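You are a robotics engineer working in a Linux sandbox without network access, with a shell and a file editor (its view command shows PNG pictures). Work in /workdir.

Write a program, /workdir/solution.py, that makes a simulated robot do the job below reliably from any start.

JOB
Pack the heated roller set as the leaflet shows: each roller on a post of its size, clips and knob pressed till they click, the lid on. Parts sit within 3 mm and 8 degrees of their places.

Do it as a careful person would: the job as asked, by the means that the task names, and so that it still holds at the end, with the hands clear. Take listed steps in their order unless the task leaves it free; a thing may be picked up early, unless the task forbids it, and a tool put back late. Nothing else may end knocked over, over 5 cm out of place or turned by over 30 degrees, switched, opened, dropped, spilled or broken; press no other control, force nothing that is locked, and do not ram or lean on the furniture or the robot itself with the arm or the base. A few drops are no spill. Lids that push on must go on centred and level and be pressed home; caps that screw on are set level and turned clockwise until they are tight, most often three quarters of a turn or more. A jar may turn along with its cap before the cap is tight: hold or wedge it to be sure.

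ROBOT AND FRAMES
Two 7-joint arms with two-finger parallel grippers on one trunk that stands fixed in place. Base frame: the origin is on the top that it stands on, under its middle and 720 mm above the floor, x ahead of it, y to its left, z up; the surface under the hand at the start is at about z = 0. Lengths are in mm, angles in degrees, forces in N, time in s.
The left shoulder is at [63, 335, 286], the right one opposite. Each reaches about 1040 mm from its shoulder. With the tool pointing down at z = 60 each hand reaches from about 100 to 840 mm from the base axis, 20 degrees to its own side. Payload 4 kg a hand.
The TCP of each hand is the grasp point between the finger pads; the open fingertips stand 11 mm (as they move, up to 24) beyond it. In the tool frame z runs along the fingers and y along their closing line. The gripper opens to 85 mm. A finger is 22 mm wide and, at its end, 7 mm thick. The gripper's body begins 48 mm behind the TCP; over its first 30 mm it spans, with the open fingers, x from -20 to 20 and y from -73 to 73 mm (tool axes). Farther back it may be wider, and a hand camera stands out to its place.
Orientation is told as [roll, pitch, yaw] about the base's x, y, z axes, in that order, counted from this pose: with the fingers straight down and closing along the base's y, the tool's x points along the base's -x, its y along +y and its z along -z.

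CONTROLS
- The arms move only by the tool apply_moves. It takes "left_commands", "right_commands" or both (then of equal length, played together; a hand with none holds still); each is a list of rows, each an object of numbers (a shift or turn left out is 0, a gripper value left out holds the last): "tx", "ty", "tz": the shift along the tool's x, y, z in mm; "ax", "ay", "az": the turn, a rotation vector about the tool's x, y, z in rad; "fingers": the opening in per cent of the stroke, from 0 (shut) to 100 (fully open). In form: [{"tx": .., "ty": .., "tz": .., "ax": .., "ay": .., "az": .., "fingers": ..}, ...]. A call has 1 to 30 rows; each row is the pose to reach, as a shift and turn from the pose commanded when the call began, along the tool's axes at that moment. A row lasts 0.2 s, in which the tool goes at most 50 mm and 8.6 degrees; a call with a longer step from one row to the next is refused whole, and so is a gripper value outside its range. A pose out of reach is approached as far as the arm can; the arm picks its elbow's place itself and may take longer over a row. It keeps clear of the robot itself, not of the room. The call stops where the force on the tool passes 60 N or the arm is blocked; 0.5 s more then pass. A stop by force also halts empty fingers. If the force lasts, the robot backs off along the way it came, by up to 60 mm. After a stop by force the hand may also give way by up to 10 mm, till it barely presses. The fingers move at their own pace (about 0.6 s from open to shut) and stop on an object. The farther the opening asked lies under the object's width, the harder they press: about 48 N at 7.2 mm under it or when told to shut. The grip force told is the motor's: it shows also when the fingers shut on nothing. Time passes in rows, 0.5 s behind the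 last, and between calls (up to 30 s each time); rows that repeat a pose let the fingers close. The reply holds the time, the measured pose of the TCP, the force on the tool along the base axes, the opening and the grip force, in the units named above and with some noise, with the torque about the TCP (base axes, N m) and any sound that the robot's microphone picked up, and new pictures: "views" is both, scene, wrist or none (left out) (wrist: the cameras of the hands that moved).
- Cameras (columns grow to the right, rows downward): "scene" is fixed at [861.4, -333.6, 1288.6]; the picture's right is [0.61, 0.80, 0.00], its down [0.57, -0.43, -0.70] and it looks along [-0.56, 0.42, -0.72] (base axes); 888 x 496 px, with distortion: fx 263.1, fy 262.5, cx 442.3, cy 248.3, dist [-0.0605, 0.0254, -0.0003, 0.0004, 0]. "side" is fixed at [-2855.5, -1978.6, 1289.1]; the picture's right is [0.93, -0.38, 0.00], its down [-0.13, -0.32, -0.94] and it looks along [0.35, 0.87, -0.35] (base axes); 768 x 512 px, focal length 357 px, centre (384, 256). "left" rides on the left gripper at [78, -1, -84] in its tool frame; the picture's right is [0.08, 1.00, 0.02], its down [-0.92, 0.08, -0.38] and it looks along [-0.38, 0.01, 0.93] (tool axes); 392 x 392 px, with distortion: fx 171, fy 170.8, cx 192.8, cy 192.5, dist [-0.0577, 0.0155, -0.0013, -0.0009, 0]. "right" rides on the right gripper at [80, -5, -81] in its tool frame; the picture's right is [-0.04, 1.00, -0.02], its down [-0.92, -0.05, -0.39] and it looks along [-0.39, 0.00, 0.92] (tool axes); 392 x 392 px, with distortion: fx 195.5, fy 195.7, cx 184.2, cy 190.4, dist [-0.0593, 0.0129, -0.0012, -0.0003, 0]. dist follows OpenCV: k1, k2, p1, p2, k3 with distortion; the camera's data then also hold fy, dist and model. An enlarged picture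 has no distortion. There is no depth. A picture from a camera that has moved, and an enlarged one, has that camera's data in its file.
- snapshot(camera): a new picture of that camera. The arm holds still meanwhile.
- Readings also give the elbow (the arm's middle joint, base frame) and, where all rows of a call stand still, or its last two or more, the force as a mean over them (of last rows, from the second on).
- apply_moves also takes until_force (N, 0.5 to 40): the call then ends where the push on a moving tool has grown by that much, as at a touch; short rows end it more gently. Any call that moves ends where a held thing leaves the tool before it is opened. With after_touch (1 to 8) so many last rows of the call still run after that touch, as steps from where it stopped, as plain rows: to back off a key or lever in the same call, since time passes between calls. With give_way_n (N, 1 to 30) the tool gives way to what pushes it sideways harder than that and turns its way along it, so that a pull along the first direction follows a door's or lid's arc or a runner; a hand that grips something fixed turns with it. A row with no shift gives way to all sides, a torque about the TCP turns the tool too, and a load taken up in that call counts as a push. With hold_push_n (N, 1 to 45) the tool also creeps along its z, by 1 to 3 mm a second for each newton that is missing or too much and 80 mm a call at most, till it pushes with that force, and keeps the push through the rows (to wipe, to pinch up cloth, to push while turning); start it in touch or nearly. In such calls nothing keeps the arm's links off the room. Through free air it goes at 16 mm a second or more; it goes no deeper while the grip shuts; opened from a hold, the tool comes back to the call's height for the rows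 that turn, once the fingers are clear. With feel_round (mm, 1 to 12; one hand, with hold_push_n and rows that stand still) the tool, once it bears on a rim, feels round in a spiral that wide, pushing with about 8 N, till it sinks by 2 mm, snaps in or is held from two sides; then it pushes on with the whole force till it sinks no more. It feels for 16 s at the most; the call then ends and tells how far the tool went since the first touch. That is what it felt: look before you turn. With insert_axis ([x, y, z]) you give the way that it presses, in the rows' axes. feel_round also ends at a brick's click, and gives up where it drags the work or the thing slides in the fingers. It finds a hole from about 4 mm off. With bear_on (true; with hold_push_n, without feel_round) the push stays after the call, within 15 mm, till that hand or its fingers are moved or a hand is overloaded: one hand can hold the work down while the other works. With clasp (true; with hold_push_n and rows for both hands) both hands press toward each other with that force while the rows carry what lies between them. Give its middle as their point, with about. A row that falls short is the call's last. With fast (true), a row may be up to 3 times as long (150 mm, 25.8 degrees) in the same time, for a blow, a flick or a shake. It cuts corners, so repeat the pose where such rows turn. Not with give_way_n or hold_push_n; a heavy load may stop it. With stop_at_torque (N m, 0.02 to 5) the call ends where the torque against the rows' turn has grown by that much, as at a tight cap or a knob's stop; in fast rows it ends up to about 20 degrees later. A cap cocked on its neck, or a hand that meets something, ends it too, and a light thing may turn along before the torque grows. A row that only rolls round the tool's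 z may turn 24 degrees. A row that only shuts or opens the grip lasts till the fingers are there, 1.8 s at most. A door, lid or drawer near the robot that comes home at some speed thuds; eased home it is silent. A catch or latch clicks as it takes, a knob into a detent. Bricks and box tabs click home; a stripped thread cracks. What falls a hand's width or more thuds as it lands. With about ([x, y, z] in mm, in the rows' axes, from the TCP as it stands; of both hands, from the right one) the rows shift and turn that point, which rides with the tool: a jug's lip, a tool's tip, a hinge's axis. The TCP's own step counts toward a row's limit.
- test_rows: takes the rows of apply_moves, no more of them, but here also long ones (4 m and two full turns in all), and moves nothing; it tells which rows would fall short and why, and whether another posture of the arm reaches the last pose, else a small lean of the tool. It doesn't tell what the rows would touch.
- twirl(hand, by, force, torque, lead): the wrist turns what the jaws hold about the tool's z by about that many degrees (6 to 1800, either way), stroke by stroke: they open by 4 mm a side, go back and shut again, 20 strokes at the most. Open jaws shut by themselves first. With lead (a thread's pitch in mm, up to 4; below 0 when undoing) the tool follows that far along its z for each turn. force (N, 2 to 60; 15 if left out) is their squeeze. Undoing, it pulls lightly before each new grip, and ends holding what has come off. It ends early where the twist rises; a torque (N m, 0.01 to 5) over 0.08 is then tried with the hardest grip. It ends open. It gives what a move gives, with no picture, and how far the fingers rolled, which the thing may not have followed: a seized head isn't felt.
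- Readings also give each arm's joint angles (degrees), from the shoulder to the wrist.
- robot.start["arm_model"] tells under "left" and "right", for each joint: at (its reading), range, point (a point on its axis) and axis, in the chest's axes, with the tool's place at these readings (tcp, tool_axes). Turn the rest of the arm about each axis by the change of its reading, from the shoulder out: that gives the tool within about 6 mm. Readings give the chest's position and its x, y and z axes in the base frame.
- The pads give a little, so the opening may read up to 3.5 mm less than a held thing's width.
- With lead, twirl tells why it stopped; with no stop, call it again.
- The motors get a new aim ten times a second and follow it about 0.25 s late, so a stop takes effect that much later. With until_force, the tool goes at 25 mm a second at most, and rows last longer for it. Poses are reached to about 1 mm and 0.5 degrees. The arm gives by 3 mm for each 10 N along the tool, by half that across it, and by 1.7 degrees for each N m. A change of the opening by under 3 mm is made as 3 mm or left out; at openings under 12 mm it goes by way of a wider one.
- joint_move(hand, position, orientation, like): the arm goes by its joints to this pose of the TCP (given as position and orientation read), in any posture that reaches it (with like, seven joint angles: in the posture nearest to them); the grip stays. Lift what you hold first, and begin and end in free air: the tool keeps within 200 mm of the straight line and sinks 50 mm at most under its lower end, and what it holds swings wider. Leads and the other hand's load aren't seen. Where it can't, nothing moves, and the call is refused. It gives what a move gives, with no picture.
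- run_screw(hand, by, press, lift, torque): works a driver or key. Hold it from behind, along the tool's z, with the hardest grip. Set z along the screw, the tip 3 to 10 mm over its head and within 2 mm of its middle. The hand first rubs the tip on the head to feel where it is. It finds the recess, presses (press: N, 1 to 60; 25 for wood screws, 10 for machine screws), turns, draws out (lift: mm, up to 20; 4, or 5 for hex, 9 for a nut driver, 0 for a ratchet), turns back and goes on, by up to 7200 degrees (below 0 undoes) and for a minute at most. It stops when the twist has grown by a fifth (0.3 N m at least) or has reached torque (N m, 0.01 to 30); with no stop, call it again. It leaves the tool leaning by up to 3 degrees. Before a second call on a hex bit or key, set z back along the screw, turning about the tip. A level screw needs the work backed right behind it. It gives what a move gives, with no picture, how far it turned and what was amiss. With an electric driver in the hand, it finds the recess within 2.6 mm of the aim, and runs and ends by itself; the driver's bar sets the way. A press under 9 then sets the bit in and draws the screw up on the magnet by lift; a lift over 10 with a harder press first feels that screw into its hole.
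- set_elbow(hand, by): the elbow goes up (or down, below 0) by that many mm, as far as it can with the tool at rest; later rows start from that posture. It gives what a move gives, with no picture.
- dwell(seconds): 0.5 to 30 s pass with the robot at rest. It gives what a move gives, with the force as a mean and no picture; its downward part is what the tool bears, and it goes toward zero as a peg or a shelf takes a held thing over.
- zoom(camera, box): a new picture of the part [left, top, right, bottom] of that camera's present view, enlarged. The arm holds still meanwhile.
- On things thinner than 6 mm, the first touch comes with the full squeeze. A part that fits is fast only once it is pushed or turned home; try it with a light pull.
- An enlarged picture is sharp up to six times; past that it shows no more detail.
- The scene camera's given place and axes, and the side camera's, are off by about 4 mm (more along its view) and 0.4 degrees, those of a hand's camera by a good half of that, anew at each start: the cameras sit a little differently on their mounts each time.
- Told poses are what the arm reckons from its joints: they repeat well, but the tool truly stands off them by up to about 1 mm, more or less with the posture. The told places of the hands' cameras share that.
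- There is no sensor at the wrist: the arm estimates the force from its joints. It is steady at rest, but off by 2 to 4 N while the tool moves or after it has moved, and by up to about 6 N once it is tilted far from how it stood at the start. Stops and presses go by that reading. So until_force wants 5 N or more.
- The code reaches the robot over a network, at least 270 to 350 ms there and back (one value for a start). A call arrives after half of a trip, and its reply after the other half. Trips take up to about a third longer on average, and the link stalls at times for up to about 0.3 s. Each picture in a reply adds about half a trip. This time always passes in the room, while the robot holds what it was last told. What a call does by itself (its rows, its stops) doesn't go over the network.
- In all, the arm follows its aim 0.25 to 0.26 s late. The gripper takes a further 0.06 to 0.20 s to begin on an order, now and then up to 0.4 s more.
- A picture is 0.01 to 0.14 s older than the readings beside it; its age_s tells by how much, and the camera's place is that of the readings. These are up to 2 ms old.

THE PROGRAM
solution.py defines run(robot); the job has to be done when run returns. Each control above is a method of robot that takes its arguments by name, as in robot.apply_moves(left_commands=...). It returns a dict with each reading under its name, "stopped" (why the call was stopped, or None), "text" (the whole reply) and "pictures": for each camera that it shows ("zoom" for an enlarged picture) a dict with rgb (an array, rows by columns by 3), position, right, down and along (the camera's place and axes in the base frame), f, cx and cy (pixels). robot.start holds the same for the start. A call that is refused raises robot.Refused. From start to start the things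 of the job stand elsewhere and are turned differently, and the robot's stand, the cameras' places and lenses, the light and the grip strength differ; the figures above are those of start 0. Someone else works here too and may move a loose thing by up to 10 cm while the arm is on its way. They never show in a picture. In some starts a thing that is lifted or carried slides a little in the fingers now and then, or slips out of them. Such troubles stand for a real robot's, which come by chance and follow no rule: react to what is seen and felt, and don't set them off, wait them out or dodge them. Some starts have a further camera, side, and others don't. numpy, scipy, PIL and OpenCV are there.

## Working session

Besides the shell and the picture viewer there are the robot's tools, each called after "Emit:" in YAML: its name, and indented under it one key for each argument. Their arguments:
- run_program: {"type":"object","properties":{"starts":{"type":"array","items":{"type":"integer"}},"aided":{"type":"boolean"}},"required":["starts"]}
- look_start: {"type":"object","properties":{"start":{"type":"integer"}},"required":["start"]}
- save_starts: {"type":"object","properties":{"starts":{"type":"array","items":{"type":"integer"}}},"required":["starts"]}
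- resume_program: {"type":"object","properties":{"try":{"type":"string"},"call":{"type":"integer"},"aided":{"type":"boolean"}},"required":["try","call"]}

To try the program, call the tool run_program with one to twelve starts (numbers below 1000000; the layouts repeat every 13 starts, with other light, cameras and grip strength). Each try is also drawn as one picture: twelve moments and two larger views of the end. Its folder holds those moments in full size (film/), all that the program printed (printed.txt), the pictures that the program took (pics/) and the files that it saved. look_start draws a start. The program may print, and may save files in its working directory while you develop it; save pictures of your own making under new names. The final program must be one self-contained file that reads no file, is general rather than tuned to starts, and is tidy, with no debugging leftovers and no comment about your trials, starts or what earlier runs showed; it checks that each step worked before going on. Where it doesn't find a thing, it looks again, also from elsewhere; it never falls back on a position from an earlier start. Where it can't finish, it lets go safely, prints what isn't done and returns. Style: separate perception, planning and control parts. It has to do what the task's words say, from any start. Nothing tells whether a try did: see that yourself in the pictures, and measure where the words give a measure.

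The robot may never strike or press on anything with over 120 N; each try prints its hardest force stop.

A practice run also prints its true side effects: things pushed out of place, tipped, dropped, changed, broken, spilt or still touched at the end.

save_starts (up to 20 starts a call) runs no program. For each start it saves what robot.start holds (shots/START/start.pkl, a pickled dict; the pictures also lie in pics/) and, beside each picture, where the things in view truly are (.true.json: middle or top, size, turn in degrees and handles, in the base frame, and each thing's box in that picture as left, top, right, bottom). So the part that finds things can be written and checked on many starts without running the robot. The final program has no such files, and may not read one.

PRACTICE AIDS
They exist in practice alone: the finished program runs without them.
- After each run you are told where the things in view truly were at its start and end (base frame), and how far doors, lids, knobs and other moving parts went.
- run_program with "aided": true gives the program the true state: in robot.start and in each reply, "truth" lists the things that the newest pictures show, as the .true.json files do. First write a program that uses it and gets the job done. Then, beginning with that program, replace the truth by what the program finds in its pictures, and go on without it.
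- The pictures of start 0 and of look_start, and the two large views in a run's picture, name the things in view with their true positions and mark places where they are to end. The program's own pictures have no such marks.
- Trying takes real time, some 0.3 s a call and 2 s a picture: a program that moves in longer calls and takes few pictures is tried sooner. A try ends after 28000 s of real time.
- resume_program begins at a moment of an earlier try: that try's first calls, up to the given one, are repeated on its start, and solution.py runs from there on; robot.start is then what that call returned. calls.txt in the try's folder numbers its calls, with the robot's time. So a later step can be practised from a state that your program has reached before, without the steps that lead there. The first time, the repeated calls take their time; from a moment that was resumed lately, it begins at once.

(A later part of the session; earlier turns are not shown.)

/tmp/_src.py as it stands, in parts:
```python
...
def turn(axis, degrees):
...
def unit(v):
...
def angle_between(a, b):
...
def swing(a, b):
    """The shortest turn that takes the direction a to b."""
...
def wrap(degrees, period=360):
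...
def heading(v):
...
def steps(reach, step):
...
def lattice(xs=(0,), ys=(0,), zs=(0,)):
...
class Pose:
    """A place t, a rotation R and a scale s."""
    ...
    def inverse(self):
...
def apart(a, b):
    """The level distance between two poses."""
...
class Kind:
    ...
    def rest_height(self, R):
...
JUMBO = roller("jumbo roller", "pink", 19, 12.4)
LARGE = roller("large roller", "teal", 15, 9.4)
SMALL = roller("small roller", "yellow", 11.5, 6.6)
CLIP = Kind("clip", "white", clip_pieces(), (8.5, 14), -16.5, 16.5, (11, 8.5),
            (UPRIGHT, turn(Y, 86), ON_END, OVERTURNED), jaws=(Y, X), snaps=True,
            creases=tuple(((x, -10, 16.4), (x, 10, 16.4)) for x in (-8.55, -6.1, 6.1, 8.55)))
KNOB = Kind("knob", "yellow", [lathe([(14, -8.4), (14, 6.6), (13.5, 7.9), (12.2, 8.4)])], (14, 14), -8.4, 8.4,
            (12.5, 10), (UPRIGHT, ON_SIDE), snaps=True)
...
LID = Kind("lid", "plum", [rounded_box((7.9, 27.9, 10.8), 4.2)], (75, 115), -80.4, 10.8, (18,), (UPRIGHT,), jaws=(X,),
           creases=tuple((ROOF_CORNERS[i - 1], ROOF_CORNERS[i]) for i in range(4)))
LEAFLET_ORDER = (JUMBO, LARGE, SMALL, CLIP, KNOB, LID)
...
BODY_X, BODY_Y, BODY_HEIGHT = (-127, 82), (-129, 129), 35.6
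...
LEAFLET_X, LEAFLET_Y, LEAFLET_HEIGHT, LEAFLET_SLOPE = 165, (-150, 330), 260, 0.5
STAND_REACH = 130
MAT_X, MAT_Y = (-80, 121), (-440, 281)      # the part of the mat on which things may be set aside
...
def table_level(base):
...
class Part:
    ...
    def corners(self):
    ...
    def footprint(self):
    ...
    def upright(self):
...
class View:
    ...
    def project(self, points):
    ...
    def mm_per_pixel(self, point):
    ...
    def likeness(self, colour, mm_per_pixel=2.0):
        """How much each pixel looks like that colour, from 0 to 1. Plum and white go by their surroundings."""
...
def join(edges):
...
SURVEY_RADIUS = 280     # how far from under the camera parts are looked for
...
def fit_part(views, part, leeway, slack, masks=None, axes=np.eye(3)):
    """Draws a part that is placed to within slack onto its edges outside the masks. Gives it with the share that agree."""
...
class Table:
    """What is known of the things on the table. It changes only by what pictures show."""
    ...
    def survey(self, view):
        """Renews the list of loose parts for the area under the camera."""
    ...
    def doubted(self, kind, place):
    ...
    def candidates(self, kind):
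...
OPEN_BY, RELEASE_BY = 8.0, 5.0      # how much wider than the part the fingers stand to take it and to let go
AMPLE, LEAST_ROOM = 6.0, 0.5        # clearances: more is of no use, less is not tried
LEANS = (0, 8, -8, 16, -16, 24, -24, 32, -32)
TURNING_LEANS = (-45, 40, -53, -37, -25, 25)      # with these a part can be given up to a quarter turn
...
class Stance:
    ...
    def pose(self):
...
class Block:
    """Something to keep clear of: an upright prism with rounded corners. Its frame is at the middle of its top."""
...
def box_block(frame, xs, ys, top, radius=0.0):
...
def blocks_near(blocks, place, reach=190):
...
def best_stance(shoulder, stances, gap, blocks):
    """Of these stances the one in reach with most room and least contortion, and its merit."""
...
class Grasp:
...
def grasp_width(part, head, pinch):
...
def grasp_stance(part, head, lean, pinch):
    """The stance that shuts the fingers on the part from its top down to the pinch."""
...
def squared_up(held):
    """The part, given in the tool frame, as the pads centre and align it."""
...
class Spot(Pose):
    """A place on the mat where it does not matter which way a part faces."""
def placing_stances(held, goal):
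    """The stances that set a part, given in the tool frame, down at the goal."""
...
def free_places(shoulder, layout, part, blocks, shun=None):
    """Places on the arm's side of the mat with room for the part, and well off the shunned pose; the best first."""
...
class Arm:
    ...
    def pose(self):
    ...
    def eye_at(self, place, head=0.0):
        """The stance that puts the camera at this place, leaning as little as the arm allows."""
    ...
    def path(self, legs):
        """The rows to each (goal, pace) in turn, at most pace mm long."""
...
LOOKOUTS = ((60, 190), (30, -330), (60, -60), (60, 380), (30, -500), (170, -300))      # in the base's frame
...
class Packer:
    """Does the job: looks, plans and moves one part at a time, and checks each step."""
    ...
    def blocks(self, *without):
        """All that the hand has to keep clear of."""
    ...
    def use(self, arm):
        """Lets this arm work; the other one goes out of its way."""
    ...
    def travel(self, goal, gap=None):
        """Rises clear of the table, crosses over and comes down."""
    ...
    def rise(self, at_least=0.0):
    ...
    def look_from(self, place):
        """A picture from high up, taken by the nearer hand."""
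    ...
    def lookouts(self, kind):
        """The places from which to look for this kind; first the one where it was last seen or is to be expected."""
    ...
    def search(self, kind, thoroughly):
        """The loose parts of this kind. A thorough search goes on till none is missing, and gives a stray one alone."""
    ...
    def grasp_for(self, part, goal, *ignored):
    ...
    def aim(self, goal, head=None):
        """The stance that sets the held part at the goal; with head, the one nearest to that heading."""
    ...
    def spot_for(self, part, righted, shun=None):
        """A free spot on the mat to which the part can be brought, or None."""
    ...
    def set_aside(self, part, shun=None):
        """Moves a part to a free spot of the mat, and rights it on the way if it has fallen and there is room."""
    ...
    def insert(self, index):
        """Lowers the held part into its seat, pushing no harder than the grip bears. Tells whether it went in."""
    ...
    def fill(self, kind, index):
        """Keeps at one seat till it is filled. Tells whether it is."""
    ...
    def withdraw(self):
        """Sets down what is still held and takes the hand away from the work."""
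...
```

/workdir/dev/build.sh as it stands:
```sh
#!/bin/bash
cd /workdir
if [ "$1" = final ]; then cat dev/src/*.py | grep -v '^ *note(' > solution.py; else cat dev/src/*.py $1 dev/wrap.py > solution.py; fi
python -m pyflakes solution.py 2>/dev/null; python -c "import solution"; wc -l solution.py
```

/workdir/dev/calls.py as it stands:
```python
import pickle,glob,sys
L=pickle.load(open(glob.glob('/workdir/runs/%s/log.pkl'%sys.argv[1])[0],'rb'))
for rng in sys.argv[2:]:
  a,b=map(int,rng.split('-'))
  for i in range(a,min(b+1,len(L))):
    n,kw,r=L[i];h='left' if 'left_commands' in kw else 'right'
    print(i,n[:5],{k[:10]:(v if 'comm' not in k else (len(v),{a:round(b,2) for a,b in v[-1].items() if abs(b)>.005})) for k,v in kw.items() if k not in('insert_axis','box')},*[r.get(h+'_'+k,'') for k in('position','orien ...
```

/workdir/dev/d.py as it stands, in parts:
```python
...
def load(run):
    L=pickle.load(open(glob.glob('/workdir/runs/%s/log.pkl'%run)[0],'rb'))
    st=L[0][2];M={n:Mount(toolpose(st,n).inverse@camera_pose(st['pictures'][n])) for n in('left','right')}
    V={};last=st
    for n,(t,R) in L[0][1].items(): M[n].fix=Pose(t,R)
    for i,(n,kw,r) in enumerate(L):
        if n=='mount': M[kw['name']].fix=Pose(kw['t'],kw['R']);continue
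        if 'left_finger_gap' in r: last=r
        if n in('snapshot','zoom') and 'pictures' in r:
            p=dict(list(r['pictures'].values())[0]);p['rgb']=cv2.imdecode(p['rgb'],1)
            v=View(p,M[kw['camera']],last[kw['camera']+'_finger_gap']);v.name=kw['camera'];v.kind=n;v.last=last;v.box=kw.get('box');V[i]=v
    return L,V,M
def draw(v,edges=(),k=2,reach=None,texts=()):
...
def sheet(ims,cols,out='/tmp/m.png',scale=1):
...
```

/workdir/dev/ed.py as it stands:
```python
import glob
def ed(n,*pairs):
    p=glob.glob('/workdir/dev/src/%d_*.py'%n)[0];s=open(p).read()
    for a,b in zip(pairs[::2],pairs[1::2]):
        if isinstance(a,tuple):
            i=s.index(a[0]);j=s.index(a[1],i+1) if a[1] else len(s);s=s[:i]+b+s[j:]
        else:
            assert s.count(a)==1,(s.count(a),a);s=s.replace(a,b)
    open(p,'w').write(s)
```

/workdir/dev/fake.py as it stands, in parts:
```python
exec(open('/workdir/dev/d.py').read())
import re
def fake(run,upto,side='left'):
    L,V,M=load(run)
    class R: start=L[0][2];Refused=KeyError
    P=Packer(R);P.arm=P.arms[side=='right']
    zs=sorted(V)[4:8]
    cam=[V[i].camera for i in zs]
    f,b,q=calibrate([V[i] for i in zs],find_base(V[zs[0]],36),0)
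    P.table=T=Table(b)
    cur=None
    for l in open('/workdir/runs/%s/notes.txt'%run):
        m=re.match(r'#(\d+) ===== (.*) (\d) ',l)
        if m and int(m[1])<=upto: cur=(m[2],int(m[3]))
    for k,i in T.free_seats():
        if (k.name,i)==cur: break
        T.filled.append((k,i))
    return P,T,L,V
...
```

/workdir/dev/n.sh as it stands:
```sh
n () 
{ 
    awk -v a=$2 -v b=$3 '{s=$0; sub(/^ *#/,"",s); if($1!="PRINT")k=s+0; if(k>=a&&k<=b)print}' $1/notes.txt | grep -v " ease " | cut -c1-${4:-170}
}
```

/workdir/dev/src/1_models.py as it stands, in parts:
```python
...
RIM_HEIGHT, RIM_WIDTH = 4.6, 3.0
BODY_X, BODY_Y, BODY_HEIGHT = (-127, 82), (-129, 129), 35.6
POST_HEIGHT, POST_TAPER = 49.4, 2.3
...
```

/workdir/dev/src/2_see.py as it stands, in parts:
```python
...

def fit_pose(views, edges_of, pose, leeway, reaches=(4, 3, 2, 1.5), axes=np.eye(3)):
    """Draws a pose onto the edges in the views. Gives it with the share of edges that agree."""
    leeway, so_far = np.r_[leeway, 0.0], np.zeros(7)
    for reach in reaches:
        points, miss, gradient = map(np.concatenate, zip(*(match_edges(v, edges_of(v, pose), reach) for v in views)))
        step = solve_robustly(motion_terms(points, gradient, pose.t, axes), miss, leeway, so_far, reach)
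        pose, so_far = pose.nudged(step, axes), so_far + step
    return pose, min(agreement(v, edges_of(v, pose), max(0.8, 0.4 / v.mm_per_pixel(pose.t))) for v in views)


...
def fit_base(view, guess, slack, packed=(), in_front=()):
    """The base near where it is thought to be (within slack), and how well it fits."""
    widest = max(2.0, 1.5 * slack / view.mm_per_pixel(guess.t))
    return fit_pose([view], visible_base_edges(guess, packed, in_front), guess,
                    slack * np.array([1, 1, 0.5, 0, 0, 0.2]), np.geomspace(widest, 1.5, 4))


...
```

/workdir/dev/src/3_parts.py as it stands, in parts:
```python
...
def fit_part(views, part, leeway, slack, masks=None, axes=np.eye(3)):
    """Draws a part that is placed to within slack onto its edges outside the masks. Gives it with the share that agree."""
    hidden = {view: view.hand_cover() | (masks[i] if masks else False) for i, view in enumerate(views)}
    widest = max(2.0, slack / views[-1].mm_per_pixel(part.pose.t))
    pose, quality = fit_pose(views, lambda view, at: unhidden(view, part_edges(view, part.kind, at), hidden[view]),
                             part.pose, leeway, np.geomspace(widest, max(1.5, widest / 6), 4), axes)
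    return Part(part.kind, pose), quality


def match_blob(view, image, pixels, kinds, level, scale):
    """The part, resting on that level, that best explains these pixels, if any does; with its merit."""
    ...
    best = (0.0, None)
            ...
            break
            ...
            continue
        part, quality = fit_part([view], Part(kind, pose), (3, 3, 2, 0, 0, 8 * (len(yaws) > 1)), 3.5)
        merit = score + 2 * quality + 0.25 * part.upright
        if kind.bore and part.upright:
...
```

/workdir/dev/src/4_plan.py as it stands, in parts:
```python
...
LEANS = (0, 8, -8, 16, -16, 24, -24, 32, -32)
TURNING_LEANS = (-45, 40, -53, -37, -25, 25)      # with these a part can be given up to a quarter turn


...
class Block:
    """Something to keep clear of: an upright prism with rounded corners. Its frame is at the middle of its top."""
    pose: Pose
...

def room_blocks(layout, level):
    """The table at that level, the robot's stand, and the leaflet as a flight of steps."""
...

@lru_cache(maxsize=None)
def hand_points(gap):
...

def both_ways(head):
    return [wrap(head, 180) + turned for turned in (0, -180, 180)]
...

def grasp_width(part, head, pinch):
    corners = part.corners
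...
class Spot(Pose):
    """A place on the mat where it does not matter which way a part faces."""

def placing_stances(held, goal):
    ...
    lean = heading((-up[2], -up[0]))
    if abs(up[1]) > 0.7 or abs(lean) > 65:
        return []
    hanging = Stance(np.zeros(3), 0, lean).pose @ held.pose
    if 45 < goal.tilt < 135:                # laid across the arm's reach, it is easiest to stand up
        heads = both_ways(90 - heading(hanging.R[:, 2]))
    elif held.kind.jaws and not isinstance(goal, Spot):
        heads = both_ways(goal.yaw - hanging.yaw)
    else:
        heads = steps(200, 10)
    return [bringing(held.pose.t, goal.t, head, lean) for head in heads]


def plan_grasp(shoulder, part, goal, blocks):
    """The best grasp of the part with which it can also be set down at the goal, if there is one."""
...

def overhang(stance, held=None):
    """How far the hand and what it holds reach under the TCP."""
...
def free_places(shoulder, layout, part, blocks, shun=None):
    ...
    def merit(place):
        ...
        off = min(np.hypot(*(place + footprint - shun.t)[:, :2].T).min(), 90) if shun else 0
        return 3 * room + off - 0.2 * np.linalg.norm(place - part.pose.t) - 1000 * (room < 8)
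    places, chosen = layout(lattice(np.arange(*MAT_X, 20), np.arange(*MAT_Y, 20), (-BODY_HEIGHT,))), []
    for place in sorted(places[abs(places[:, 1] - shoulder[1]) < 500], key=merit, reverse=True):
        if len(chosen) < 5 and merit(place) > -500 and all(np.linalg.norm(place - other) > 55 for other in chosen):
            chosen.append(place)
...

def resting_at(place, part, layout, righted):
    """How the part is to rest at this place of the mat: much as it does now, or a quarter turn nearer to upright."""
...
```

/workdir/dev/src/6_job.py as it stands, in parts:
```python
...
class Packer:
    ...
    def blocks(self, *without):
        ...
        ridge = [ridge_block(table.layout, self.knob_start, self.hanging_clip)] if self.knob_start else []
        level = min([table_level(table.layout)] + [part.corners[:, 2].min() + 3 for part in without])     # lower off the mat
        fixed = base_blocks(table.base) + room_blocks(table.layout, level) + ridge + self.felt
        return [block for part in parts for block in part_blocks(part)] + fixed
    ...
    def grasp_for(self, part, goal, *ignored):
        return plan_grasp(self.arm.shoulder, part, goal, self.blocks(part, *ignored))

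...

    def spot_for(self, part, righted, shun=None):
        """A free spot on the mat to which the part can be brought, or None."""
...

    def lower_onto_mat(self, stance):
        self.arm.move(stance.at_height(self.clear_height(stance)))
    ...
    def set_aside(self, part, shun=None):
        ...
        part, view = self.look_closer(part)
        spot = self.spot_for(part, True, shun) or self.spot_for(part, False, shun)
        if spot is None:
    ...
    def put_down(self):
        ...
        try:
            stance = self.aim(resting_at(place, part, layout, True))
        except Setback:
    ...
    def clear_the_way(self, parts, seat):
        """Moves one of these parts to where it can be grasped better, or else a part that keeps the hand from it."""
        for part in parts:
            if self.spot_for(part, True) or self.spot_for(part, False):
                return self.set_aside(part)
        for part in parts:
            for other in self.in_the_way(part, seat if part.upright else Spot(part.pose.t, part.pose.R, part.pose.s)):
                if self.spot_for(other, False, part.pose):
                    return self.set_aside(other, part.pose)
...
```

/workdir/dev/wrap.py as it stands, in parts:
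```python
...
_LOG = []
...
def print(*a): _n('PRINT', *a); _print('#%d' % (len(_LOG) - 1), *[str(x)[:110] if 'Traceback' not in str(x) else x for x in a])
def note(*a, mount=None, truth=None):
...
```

```bash
cd /workdir/dev && rm -rf src_bak2 && cp -r src src_bak2 && cat > /tmp/e.py <<'EOF'
import sys; sys.path.insert(0,'/workdir/dev')
from ed import ed
ed(1,'(-127, 82), (-129, 129), 35.6','(-124, 84), (-133, 133), 35.6')
ed(2,'''reaches=(4, 3, 2, 1.5), axes=np.eye(3)):
    """Draws a pose onto the edges in the views. Gives it with the share of edges that agree."""''','''reaches, tolerance, axes=np.eye(3)):
    """Draws a pose onto the edges in the views. Gives it with the share of edges that agree within the tolerance."""''',
'max(0.8, 0.4 / v.mm_per_pixel','max(0.8, tolerance / v.mm_per_pixel',
'np.geomspace(widest, 1.5, 4))','np.geomspace(widest, 1.5, 4), 0.7)')
ed(3,'widest / 6), 4), axes)','widest / 6), 4), 0.4, axes)',
'''        part, quality = fit_part([view], Part(kind, pose), (3, 3, 2, 0, 0, 8 * (len(yaws) > 1)), 3.5)
''','''        rise = 0.0 if kind is KNOB else 2.0     # the knob is too small for its size in a picture to tell its height
        part, quality = fit_part([view], Part(kind, pose), (3, 3, rise, 0, 0, 8 * (len(yaws) > 1)), 3.5)
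''')
ed(4,'''TURNING_LEANS = (-45, 40, -53, -37, -25, 25)      # with these a part can be given up to a quarter turn
''','''TURNING_LEANS = (-45, 40, -53, -37, -27, 27)      # with these a part can be given up to a quarter turn
TURNING_RADIUS = 430        # nearer to the shoulder than this, the wrist has little room for such a turn
''',
'''    """Something to keep clear of: an upright prism with rounded corners.''','''    """Something to keep clear of: a prism with rounded corners and no lower end.''',
('def room_blocks(layout, level):','@lru_cache'),'''def room_blocks(layout, parts):
    """The table, the leaflet and the robot's stand. They leave room for these parts, which may lie off the mat."""
    level, foot = -BODY_HEIGHT, LEAFLET_X
    for x, _, z in (layout.inverse(part.corners).T for part in parts):
        level = min(level, z.min() + 3)
        foot = np.clip(max(x - LEAFLET_SLOPE * (z + BODY_HEIGHT)), foot, LEAFLET_X + 15)
    top = np.array([foot + LEAFLET_SLOPE * LEAFLET_HEIGHT, np.mean(LEAFLET_Y), LEAFLET_HEIGHT - BODY_HEIGHT])
    return [box_block(layout, (-2000, 2000), (-2000, 2000), level),
            Block(layout @ Pose(top, swing(Z, LEAFLET_SLOPE * Z - X)), (1.2 * LEAFLET_HEIGHT, np.ptp(LEAFLET_Y) / 2)),
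            box_block(Pose(), (-200, STAND_REACH - 15), (-390, 390), 400)]


''',
('def both_ways(head):','def grasp_width'),'''def repeats(head, period=180):
    """The headings within about half a turn to either side that differ from this one by whole periods."""
    return [h for h in wrap(head, period) + steps(360, period) if abs(h) < 215]


def jaw_heads(part):
    """For each way in which the fingers can shut on the part, the hand's headings for it."""
    R, kind = part.pose.R, part.kind
    if kind.jaws:
        axes = kind.jaws if part.upright or kind is LID else (*kind.jaws, Z)
        steepest = max(0.4, min(abs(R[2] @ axis) for axis in axes))
        return [repeats(heading(R @ axis) + 90) for axis in axes if abs(R[2] @ axis) <= steepest]
    if abs(R[2, 2]) > 0.99:
        return [steps(200, 10)]
    return [repeats(heading(R[:, 2]) + across) for across in ((0, 90) if abs(R[2, 2]) < 0.2 else (0,))]


def pinches(part, head):
    """Where the fingertips may end up between the jaws; each place with its handicap."""
    kind, along = part.kind, turn(Z, head) @ X
    if part.upright:
        return [(2.0 * rank, part.pose((kind.top - depth) * Z)) for rank, depth in enumerate(kind.depths)]
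    half = kind.half[0] if kind.bore else np.ptp(part.corners[:, 2]) / 2
    by_flat_faces = kind.jaws or abs(part.pose.R[:, 2] @ along) < 0.2
    depths = [half - 2.5, half - 5, 0.25 * half] + [7 - half] * bool(by_flat_faces and half > 9)
    aside = min(14, 0.3 * np.ptp(part.corners @ along))
    return [(rank + 2.5 * abs(side), part.pose.t + side * aside * along - depth * Z)
            for side in (0, 1, -1) for rank, depth in enumerate(depths)]


def holds(part):
    """The ways to hold the part, the best first: each a handicap, a pinch, and headings that make no difference to it."""
    found = []
    for way, heads in enumerate(jaw_heads(part)):
        for alike in [heads] if part.upright or len(heads) > 4 else [[head] for head in heads]:
            found += [(2.0 * way + handicap, pinch, alike) for handicap, pinch in pinches(part, alike[0])]
    return sorted(found, key=lambda hold: hold[0])


''',
'''    """A place on the mat where it does not matter which way a part faces."""''','''    """A place on the mat. It does not matter which way a part faces that stands there."""''',
'abs(lean) > 65','abs(lean) > 70',
('    if 45 < goal.tilt < 135:','    else:\n        heads = steps'),'''    if 45 < goal.tilt < 135:
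        heads = repeats(heading(goal.R[:, 2]) - heading(hanging.R[:, 2]), 180 if held.kind.bore else 360)
    elif held.kind.jaws and not isinstance(goal, Spot):
        heads = repeats(goal.yaw - hanging.yaw)
''',
('def plan_grasp(','def overhang'),'''def grasp_planner(shoulder, part, blocks):
    """A function that gives the best grasp of the part with which it can be set down at a goal, if there is one."""
    here, ways = blocks_near(blocks, part.pose.t), holds(part)

    @lru_cache(maxsize=None)
    def taking(lean, way):
        handicap, pinch, heads = ways[way]
        width = grasp_width(part, heads[0], pinch)
        merit, stance = best_stance(shoulder, [grasp_stance(part, h, lean, pinch) for h in heads], width + OPEN_BY, here)
        return stance and Grasp(stance, width, merit - handicap)

    def plan(goal):
        there, best, to_beat = blocks_near(blocks, goal.t), None, -np.inf
        for lean, way in product(TURNING_LEANS if 45 < abs(part.pose.tilt - goal.tilt) else LEANS, range(len(ways))):
            at_most = AMPLE + 2 - 0.06 * abs(lean)
            grasp = 2 * at_most - ways[way][0] > to_beat + 1.5 and taking(lean, way)
            if grasp and grasp.merit + at_most > to_beat + 0.5:
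                held = squared_up(Part(part.kind, grasp.stance.pose.inverse @ part.pose))
                merit = grasp.merit + best_stance(shoulder, placing_stances(held, goal), grasp.width + RELEASE_BY, there)[0]
                if merit > to_beat:
                    best, to_beat = replace(grasp, merit=merit), merit
        return best
    return plan


''',
'''        return 3 * room + off - 0.2 * np.linalg.norm(place - part.pose.t) - 1000 * (room < 8)
''','''        cramped = 0 if part.upright else np.clip(TURNING_RADIUS - np.hypot(*(place - shoulder)[:2]), 0, 150)
        return 3 * room + off - 2 * cramped - 0.2 * np.linalg.norm(place - part.pose.t) - 1000 * (room < 8)
''',
'len(chosen) < 5','len(chosen) < 7',
('def resting_at(',None),'''def rests_at(place, part, layout, righted):
    """How the part may rest at this place of the mat: much as it does now, or a quarter turn nearer to upright."""
    kind, scale, up = part.kind, part.pose.s, part.pose.R[2]
    if kind is LID:
        return [Pose(place - scale * kind.foot * Z, layout.R, scale)]
    if part.upright or righted:
        R = kind.rests[int(part.pose.tilt > 135 and not kind.bore)]
    else:
        sides = [X, -X, Y, -Y] if kind.jaws else [unit(up * (1, 1, 0))]
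        R = swing(max([Z, -Z] + sides, key=up.dot), Z)
    yaws = (0,) if abs(R[2, 2]) > 0.7 else (90, 0, 45, 135, -90, 180, -135, -45)[:4 if kind.bore else 8]
    return [Spot(place + scale * kind.rest_height(R) * Z, turn(Z, layout.yaw + yaw - heading(R[:, 2])) @ R, scale)
            for yaw in yaws]


def plan_spot(shoulder, layout, part, blocks, shun=None):
    """A spot on the mat to which the part can be brought, where it stands or can be righted next; None if there is none."""
    plan, places = grasp_planner(shoulder, part, blocks), free_places(shoulder, layout, part, blocks, shun)
    for righted, place in product((True,) if part.upright else (True, False), places):
        for spot in filter(plan, rests_at(place, part, layout, righted)):
            moved = Part(part.kind, spot)
            if moved.upright or any(map(grasp_planner(shoulder, moved, blocks), rests_at(place, moved, layout, True))):
                return spot
    return None
''')
ed(6,
'''        level = min([table_level(table.layout)] + [part.corners[:, 2].min() + 3 for part in without])     # lower off the mat
''','',
'room_blocks(table.layout, level)','room_blocks(table.layout, without)',
'plan_grasp(self.arm.shoulder, part, goal, self.blocks(part, *ignored))','grasp_planner(self.arm.shoulder, part, self.blocks(part, *ignored))(goal)',
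('    def spot_for(','    def lower_onto_mat'),'''    def spot_for(self, part, shun=None):
        return plan_spot(self.arm.shoulder, self.table.layout, part, self.blocks(part), shun)

''',
'self.spot_for(part, True, shun) or self.spot_for(part, False, shun)','self.spot_for(part, shun)',
'self.aim(resting_at(place, part, layout, True))','self.aim(rests_at(place, part, layout, True)[0])',
'''        for part in parts:
            if self.spot_for(part, True) or self.spot_for(part, False):
                return self.set_aside(part)
''','''        for arm, part in product(sorted(self.arms, key=lambda arm: arm is not self.arm), parts):
            if plan_spot(arm.shoulder, self.table.layout, part, self.blocks(part)):
                self.use(arm)
                return self.set_aside(part)
''',
'self.spot_for(other, False, part.pose)','self.spot_for(other, part.pose)',
)
EOF
python /tmp/e.py && ./build.sh && cat > /tmp/a.py <<'EOF'
exec(open('/workdir/dev/fake.py').read())
def lying(kind,t,z): return Part(kind,Pose(np.array(t,float),turn(Z,heading(z))@turn(Y,angle_between(np.array(z,float),Z))))
for run,call,side,part in (('014_start0',89,'left',lying(JUMBO,(507.8,102.9,29.5),(.11,.99,0))),('014_start2',104,'left',lying(JUMBO,(260.7,380.8,23.2),(.84,-.54,0))),
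   ('014_start2',124,'right',lying(JUMBO,(288.2,-38,23.7),(0,1,0))),('014_start2',333,'left',lying(LARGE,(465,233,9),(-.12,.99,0))),
   ('014_start8',365,'left',lying(SMALL,(298,389.7,13.7),(.25,-.97,0))),('014_start8',611,'right',lying(CLIP,(304,-18.9,10.1),(-.97,-.22,.07))),
   ('014_start2',902,'right',lying(CLIP,(288,-187,12),(.64,-.76,.07))),('014_start2',1267,'right',lying(KNOB,(327.8,-167.7,19.7),(-.62,-.79,0)))):
    P,T,L,V=fake(run,call,side)
    snaps=[i for i in sorted(V) if V[i].kind=='snapshot']
    if side=='right':
        for i in snaps:
            if V[i].name=='right' and V[i].camera.t[1]<-100: T.survey(V[i]);P.knob_start=T.candidates(KNOB)[0].pose;break
        h=[c for c in T.candidates(CLIP) if c.footprint[0,2]>table_level(T.base)+2.5]
        if run=='014_start2': P.hanging_clip=Pose(np.array([309,-164,26.]))
    i=min(snaps,key=lambda j:abs(j-call));T.survey(V[i])
    T.loose=[p for p in T.loose if np.linalg.norm(p.pose.t-part.pose.t)>15]+[part]
    t=time.time();spot=P.spot_for(part);g=spot and P.grasp_for(part,spot)
    print(run,part.kind.name,spot and (spot.t,round(spot.tilt),round(heading(spot.R[:,2])),round(g.stance.head),g.stance.lean,round(g.width),round(g.merit,1)),'%.1fs'%(time.time()-t))
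EOF
python /tmp/a.py
```

```text
1947 solution.py
014_start0 jumbo roller (array([487.03, -52.91,  31.92]), 90, 92, -6, -8, 60, np.float64(10.9)) 1.6s
014_start2 jumbo roller (array([315.25, -36.5 ,  36.66]), 0, 0, -33, 27, 38, np.float64(5.3)) 0.6s
014_start2 jumbo roller (array([352.46, -11.69,  25.66]), 90, 7, -90, 0, 38, np.float64(14.5)) 2.3s
014_start2 large roller None 1.3s
014_start8 small roller (array([351.2 , -16.68,  33.63]), 0, 0, 104, 40, 23, np.float64(8.6)) 0.5s
014_start8 clip (array([351.2 , -16.68,  12.18]), 90, 143, 13, 0, 28, np.float64(14.4)) 2.8s
014_start2 clip (array([451.69,   0.71,  15.21]), 90, 97, 40, 8, 33, np.float64(3.3)) 5.8s
014_start2 knob (array([454.17, -19.13,  20.66]), 90, 97, 142, -8, 17, np.float64(3.3)) 10.0s
```

```bash
cd /workdir/dev && cat > /tmp/e.py <<'EOF'
import sys; sys.path.insert(0,'/workdir/dev')
from ed import ed
ed(4,'''    places, chosen = layout(lattice(np.arange(*MAT_X, 20), np.arange(*MAT_Y, 20), (-BODY_HEIGHT,))), []
''','''    ys = np.arange(MAT_Y[0], MAT_Y[1] if part.kind.bore else BODY_Y[0], 20)
    places, chosen = layout(lattice(np.arange(*MAT_X, 20), ys, (-BODY_HEIGHT,))), []
''')
ed(3,'''        if np.linalg.norm(pixels.mean(0) - view.project(place)) * coarseness < kind.radius + 8:
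''','''        near = np.linalg.norm(pixels.mean(0) - view.project(place)) * coarseness < kind.radius + 8
        if near and np.ptp(pixels, axis=0).max() * coarseness < 2.8 * kind.radius:
''',
'''that no known part explains."""''','''that no known part explains; the nearest first."""''',
('''        return [place for place in places
''','    def standing_at'),'''        places = sorted(places, key=lambda place: np.linalg.norm(place - view.camera.t))
        return [place for place in places if apart(Pose(place), view.camera) < SURVEY_RADIUS and not self.doubted(kind, place)]

''')
ed(6,'''        self.felt = []          # blocks''','''        self.lost = {}          # by kind: the arm that a part last slipped from, and where
        self.felt = []          # blocks''',
('    def look_from(','        self.travel(self.arm.eye_at(place)'),'''    def look_from(self, place, arm=None):
        """A picture from high up, taken by this hand or else by the nearer one."""
        self.use(arm or self.arms[int(place[1] < 60)])
''',
('    def lookouts(','    def search(self'),'''    def lookouts(self, kind, thoroughly):
        """Pictures in which to look for this kind; first of where one fell, was last seen or is to be expected."""
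        if thoroughly and kind in self.lost:
            arm, place = self.lost[kind]
            yield self.look_from(np.r_[place[:2] + (10, 0), self.table.base.t[2] + 210 + 80 * (kind is LID)], arm)
        places, known = [self.table.layout((x, y, 290)) for x, y in LOOKOUTS], self.table.candidates(kind)
        if known:
            places[:2] = sorted(places[:2], key=lambda place: np.linalg.norm(place - known[0].pose.t))
        elif not kind.bore:
            places[:2] = places[1::-1]
        yield from map(self.look_from, places)

''',
'''        for lookout in self.lookouts(kind):
            view = self.look_from(lookout)
''','''        for view in self.lookouts(kind, thoroughly):
''',
'''        if not self.arm.gripping:
            self.held = None
''','''        if self.held and not self.arm.gripping:
            self.lost[self.held.kind], self.held = (self.arm, self.arm.pose.t), None
''')
EOF
python /tmp/e.py; cat > mkresume.py <<'EOF'
# usage: mkresume.py RUN CALL SIDE KIND INDEX [lostx losty] [unfilled e.g. JUMBO:3]; writes exp_r.py (practice only)
exec(open('/workdir/dev/fake.py').read())
run,call,side,kind,index=sys.argv[1:6];call=int(call)
P,T,L,V=fake(run,call,side)
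rest=sys.argv[6:];lost=[float(a) for a in rest if ':' not in a];un=[(eval(a.split(':')[0]),int(a.split(':')[1])) for a in rest if ':' in a]
names={JUMBO:'JUMBO',LARGE:'LARGE',SMALL:'SMALL',CLIP:'CLIP',KNOB:'KNOB',LID:'LID'}
fix={n:(t.tolist(),R.tolist()) for n,(t,R) in L[0][1].items()}
ks=None
for i in sorted(V):
    if V[i].kind=='snapshot' and V[i].name=='right' and V[i].camera.t[1]<-100:
        T.survey(V[i]);ks=T.candidates(KNOB)[0].pose.t.tolist();break
open('/workdir/dev/exp_r.py','w').write(f'''

SPARE_TRIES = 6
def run(robot):
    packer = Packer(robot)
    for arm in packer.arms: arm.mount.fix = Pose(*map(np.array, {fix}[arm.name]))
    for arm in packer.arms: note('mount', mount=arm)
    packer.arm = packer.arms[{int(side=='right')}]
    packer.table = Table(Pose(np.array({T.base.t.tolist()}), np.array({T.base.R.tolist()})))
    packer.table.filled = [{', '.join('(%s, %d)'%(names[k],i) for k,i in T.filled if (k,i) not in un)}]
    packer.knob_start = {'Pose(np.array(%s))'%ks if ks else None}
    {'packer.lost[%s] = (packer.arm, np.array(%s))'%(kind,lost+[150]) if lost else ''}
    _LOG[0][2]['state'] = (packer.table.base.t, packer.table.base.R, [(k.name, i) for k, i in packer.table.filled])
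    _search = packer.search
    packer.search = lambda kind, thoroughly: _search(kind, True)
    packer.rise(20)
    print('result', packer.fill({kind}, {index}))
    packer.withdraw()
''')
EOF
python calls.py 014_start0 527-527; python calls.py 014_start5 398-398; python calls.py 014_start0 1213-1213; python calls.py 014_start5 1086-1086;python calls.py 014_start8 821-821; python mkresume.py 014_start0 631 right CLIP 3 275 130 JUMBO:3 >/dev/null; ./build.sh dev/exp_r.py
```

```text
527 apply {'right_comm': (20, {'tx': -57.64, 'ty': -324.17, 'tz': -101.88, 'az': 0.01, 'fingers': 31.81})} [275.3, 168.8, 166.0] [0.2, 0.1, -178.1] [0.1, 0.3, 0.4] 27.1 1057.6  
398 apply {'right_comm': (21, {'tx': -61.57, 'ty': -354.13, 'tz': -103.78, 'fingers': 31.81})} [266.1, 214.3, 165.1] [0.2, 0.0, -175.6] [-0.3, -1.0, -0.4] 27.2 761.5  
1213 apply {'right_comm': (23, {'tx': -390.43, 'ty': 60.58, 'tz': -109.21, 'fingers': 24.77})} [394.8, 139.1, 216.9] [0.1, -0.2, 92.5] [1.7, 1.1, 0.9] 21.1 2190.5  
1086 apply {'right_comm': (20, {'tx': -303.24, 'ty': 21.99, 'tz': -111.17, 'fingers': 24.65})} [432.6, 79.6, 216.5] [-0.1, 0.1, 94.9] [1.7, 0.8, 0.3] 21.1 2058.4  
821 apply {'right_comm': (16, {'tx': -204.92, 'ty': -4.57, 'tz': -110.07, 'fingers': 24.65})} [464.8, 27.3, 208.7] [-0.1, -0.1, 98.5] [1.1, -0.5, 1.4] 21.6 1548.2  
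1970 solution.py
```

Emit:
resume_program:
  try: "014_start0"
  call: 631
  aided: true

```text
start 0: the program ran to its end; ended at 1555 s after 184 calls; force stops 0; side effects: none; picture: runs/015_start0/film.png
truly, at the start (base frame, mm): jumbo heated roller middle [293.0, 458.0, 42.0], turned -1.0 degrees; jumbo heated roller middle [378.0, 351.0, 42.0], turned -56.0 degrees; jumbo heated roller middle [445.0, 449.0, 42.0], turned 146.0 degrees; jumbo heated roller middle [497.0, 455.0, 42.0], turned 138.0 degrees; large heated roller middle [292.0, 330.0, 42.0], turned -56.0 degrees; large heated roller middle [390.0, 462.0, 42.0], turned 126.0 degrees; large heated roller middle [443.0, 354.0, 42.0], turned 177.0 degrees; large heated roller middle [513.0, 354.0, 42.0], turned -34.0 degrees; small heated roller middle [306.0, 379.0, 42.0], turned -162.0 degrees; small heated roller middle [360.0, 390.0, 42.0], turned -93.0 degrees; small heated roller middle [410.0, 393.0, 42.0], turned -174.0 degrees; small heated roller middle [483.0, 403.0, 42.0], turned 43.0 degrees; roller set lid middle [472.0, -248.0, 57.0], turned 92.0 degrees; butterfly clip middle [349.0, -153.0, 34.0], turned 93.0 degrees; butterfly clip middle [350.0, -203.0, 34.0], turned -88.0 degrees; butterfly clip middle [352.0, -253.0, 34.0], turned -88.0 degrees
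truly, at the end (base frame, mm): jumbo heated roller middle [427.0, 80.0, 78.0], turned -1.0 degrees; jumbo heated roller middle [422.0, 192.0, 78.0], turned -26.0 degrees; jumbo heated roller middle [491.0, -54.0, 29.0], turned -180.0 degrees; jumbo heated roller middle [425.0, 136.0, 78.0], turned 147.0 degrees; large heated roller middle [370.0, 247.0, 78.0], turned -46.0 degrees; large heated roller middle [377.0, 78.0, 78.0], turned 125.0 degrees; large heated roller middle [375.0, 135.0, 78.0], turned 157.0 degrees; large heated roller middle [373.0, 191.0, 78.0], turned 113.0 degrees; small heated roller middle [327.0, 245.0, 78.0], turned -157.0 degrees; small heated roller middle [332.0, 77.0, 78.0], turned -93.0 degrees; small heated roller middle [331.0, 132.0, 78.0], turned -161.0 degrees; small heated roller middle [329.0, 189.0, 78.0], turned 42.0 degrees; roller set lid middle [472.0, -248.0, 57.0], turned 92.0 degrees; butterfly clip middle [301.0, 149.0, 58.0], turned 97.0 degrees; butterfly clip middle [274.0, 212.0, 70.0], turned -88.0 degrees; butterfly clip middle [275.0, 168.0, 70.0], turned -88.0 degrees
#23 Setback with the clip: the fingers did not get hold of the clip
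#48 Setback with the clip: the fingers did not get hold of the clip
#80 Setback with the clip: the fingers did not get hold of the clip
#105 Setback with the clip: the fingers did not get hold of the clip
#130 Setback with the clip: the fingers did not get hold of the clip
#156 Setback with the clip: the fingers did not get hold of the clip
#181 Setback with the clip: the fingers did not get hold of the clip
#181 result False
```

```bash
cd /workdir/runs && . ../dev/n.sh; n 015_start0 0 48 170 | grep -v -E "drift|base "; cd ../dev;  cat > /tmp/a.py <<'EOF'
exec(open('/workdir/dev/fake.py').read())
ims=[]
L,V,M=load('015_start0')
idx=[i for i in sorted(V) if i<24];print(idx)
for i in [idx[0]]+idx[-4:]:
        v=V[i]
        c=v.mm_per_pixel(np.array([301,144,58.]))
        im=draw(v,k=1,texts=['%d'%(i)]); 
        lk=v.likeness('white',c)
        m=np.dstack([lk*255]*3).astype(np.uint8)[::-1,::-1]
        ims.append(np.vstack([im,m]))
sheet(ims,5)
EOF
python /tmp/a.py
```

```text
#2 mount
#2 mount
#3 ===== clip 3 1224.8
#5 survey 
#11 stray clip [296.27 144.52  62.7 ] [0.57 0.02 0.82] 0.688 0.457 | vs truth [-4.73  0.52  4.7 ] 92.0 69
#17 stray clip [295.82 144.76  63.22] [0.58 0.02 0.82] 0.679 0.536 | vs truth [-5.18  0.76  5.22] 92.0 69
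#17 aside clip [295.82 144.76  63.22] 35.376 [407.1  -56.12  29.42] 0.0
#19 take clip [295.84 144.75  64.65] [ 0.02 -0.01  1.43] 2.118 35.376 0.443 grasp 2.133 -8 4.996 | vs truth [-5.16  0.75  6.65] 92.0 69
#21 felt [0.04 0.49 0.09] [0.9 0.2 1.8]
#22 gripped -9.602 0.0 [0.9 0.2 1.8]
PRINT Setback with the clip: the fingers did not get hold of the clip
#23 ===== clip 3 1252.7
#30 survey 
#36 stray clip [296.5  144.68  63.41] [0.58 0.02 0.82] 0.672 0.5 | vs truth [-4.5   0.68  5.41] 92.0 69
#42 stray clip [295.73 144.62  63.07] [0.58 0.02 0.81] 0.685 0.533 | vs truth [-5.27  0.62  5.07] 92.0 69
#42 aside clip [295.73 144.62  63.07] 35.531 [407.1  -56.12  29.42] 0.0
#44 take clip [295.77 144.73  60.64] [ 0.03  0.1  -2.43] 2.219 35.531 0.489 grasp 2.078 0 4.221 | vs truth [-5.23  0.73  2.64] 92.0 69
#46 felt [-0.15  0.34 -0.28] [ 1.3 -1.2  1.6]
#47 gripped -9.603 0.0 [ 2.5 -0.5  3.8]
PRINT Setback with the clip: the fingers did not get hold of the clip
#48 ===== clip 3 1298.7Traceback (most recent call last):
  File "/tmp/a.py", line 3, in <module>
    L,V,M=load('015_start0')
          ~~~~^^^^^^^^^^^^^^
  File "<string>", line 11, in load
KeyError: 'left'
```

View /tmp/m.png

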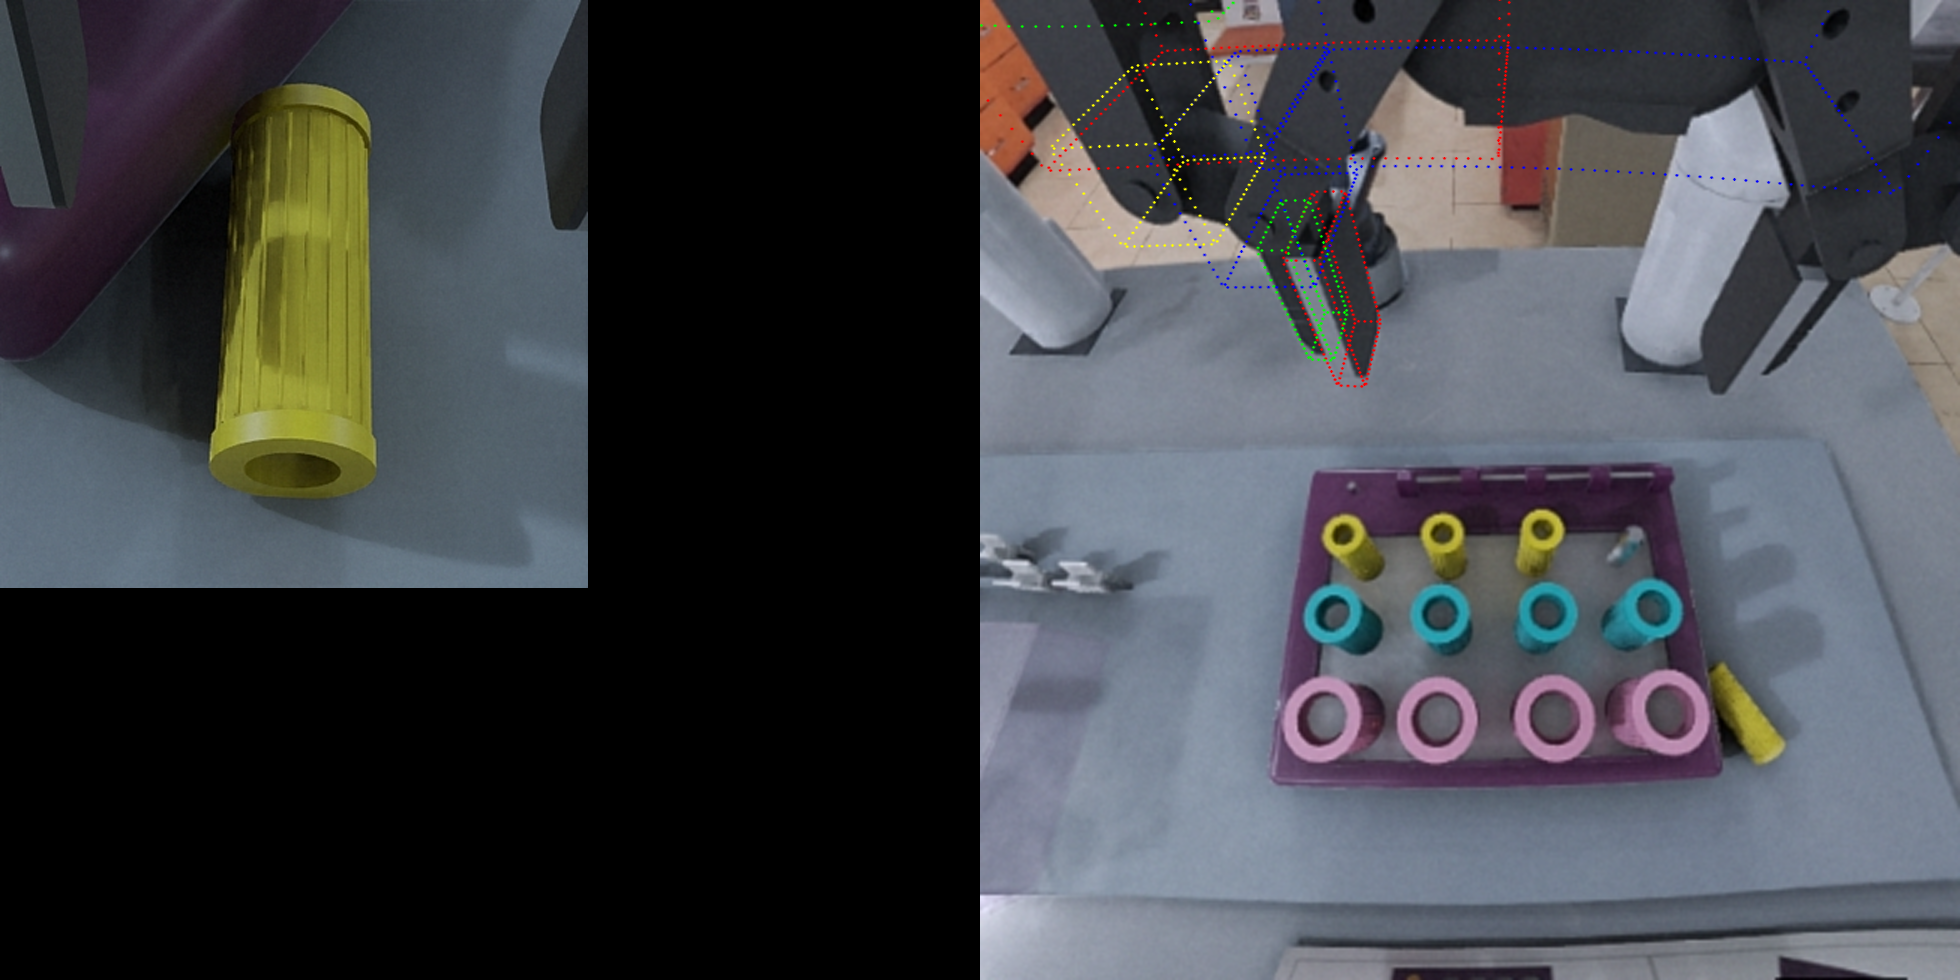

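```bash
cd /workdir/dev; python - <<'EOF'
s=open('d.py').read()
s=s.replace("    st=L[0][2];M=","    st=L[0][2]\n    for n,kw,r in L[1:3]:\n        if n=='snapshot': st['pictures'].setdefault(kw['camera'],r['pictures'][kw['camera']])\n    M=")
open('d.py','w').write(s)
s=open('fake.py').read()
s=s.replace("    zs=sorted(V)[4:8]","""    if 'state' in L[0][2]:
        t,Rm,fl=L[0][2]['state'];P.table=T=Table(Pose(t,Rm));T.filled=[([k for k in LEAFLET_ORDER if k.name==n][0],i) for n,i in fl]
        return P,T,L,V
    zs=sorted(V)[4:8]""")
open('fake.py','w').write(s)
EOF
sed -i 's/if i<24\]/if 3<i<24]/' /tmp/a.py; python /tmp/a.py
```

```text
[5, 7, 9, 11, 13, 15, 17, 19]
```

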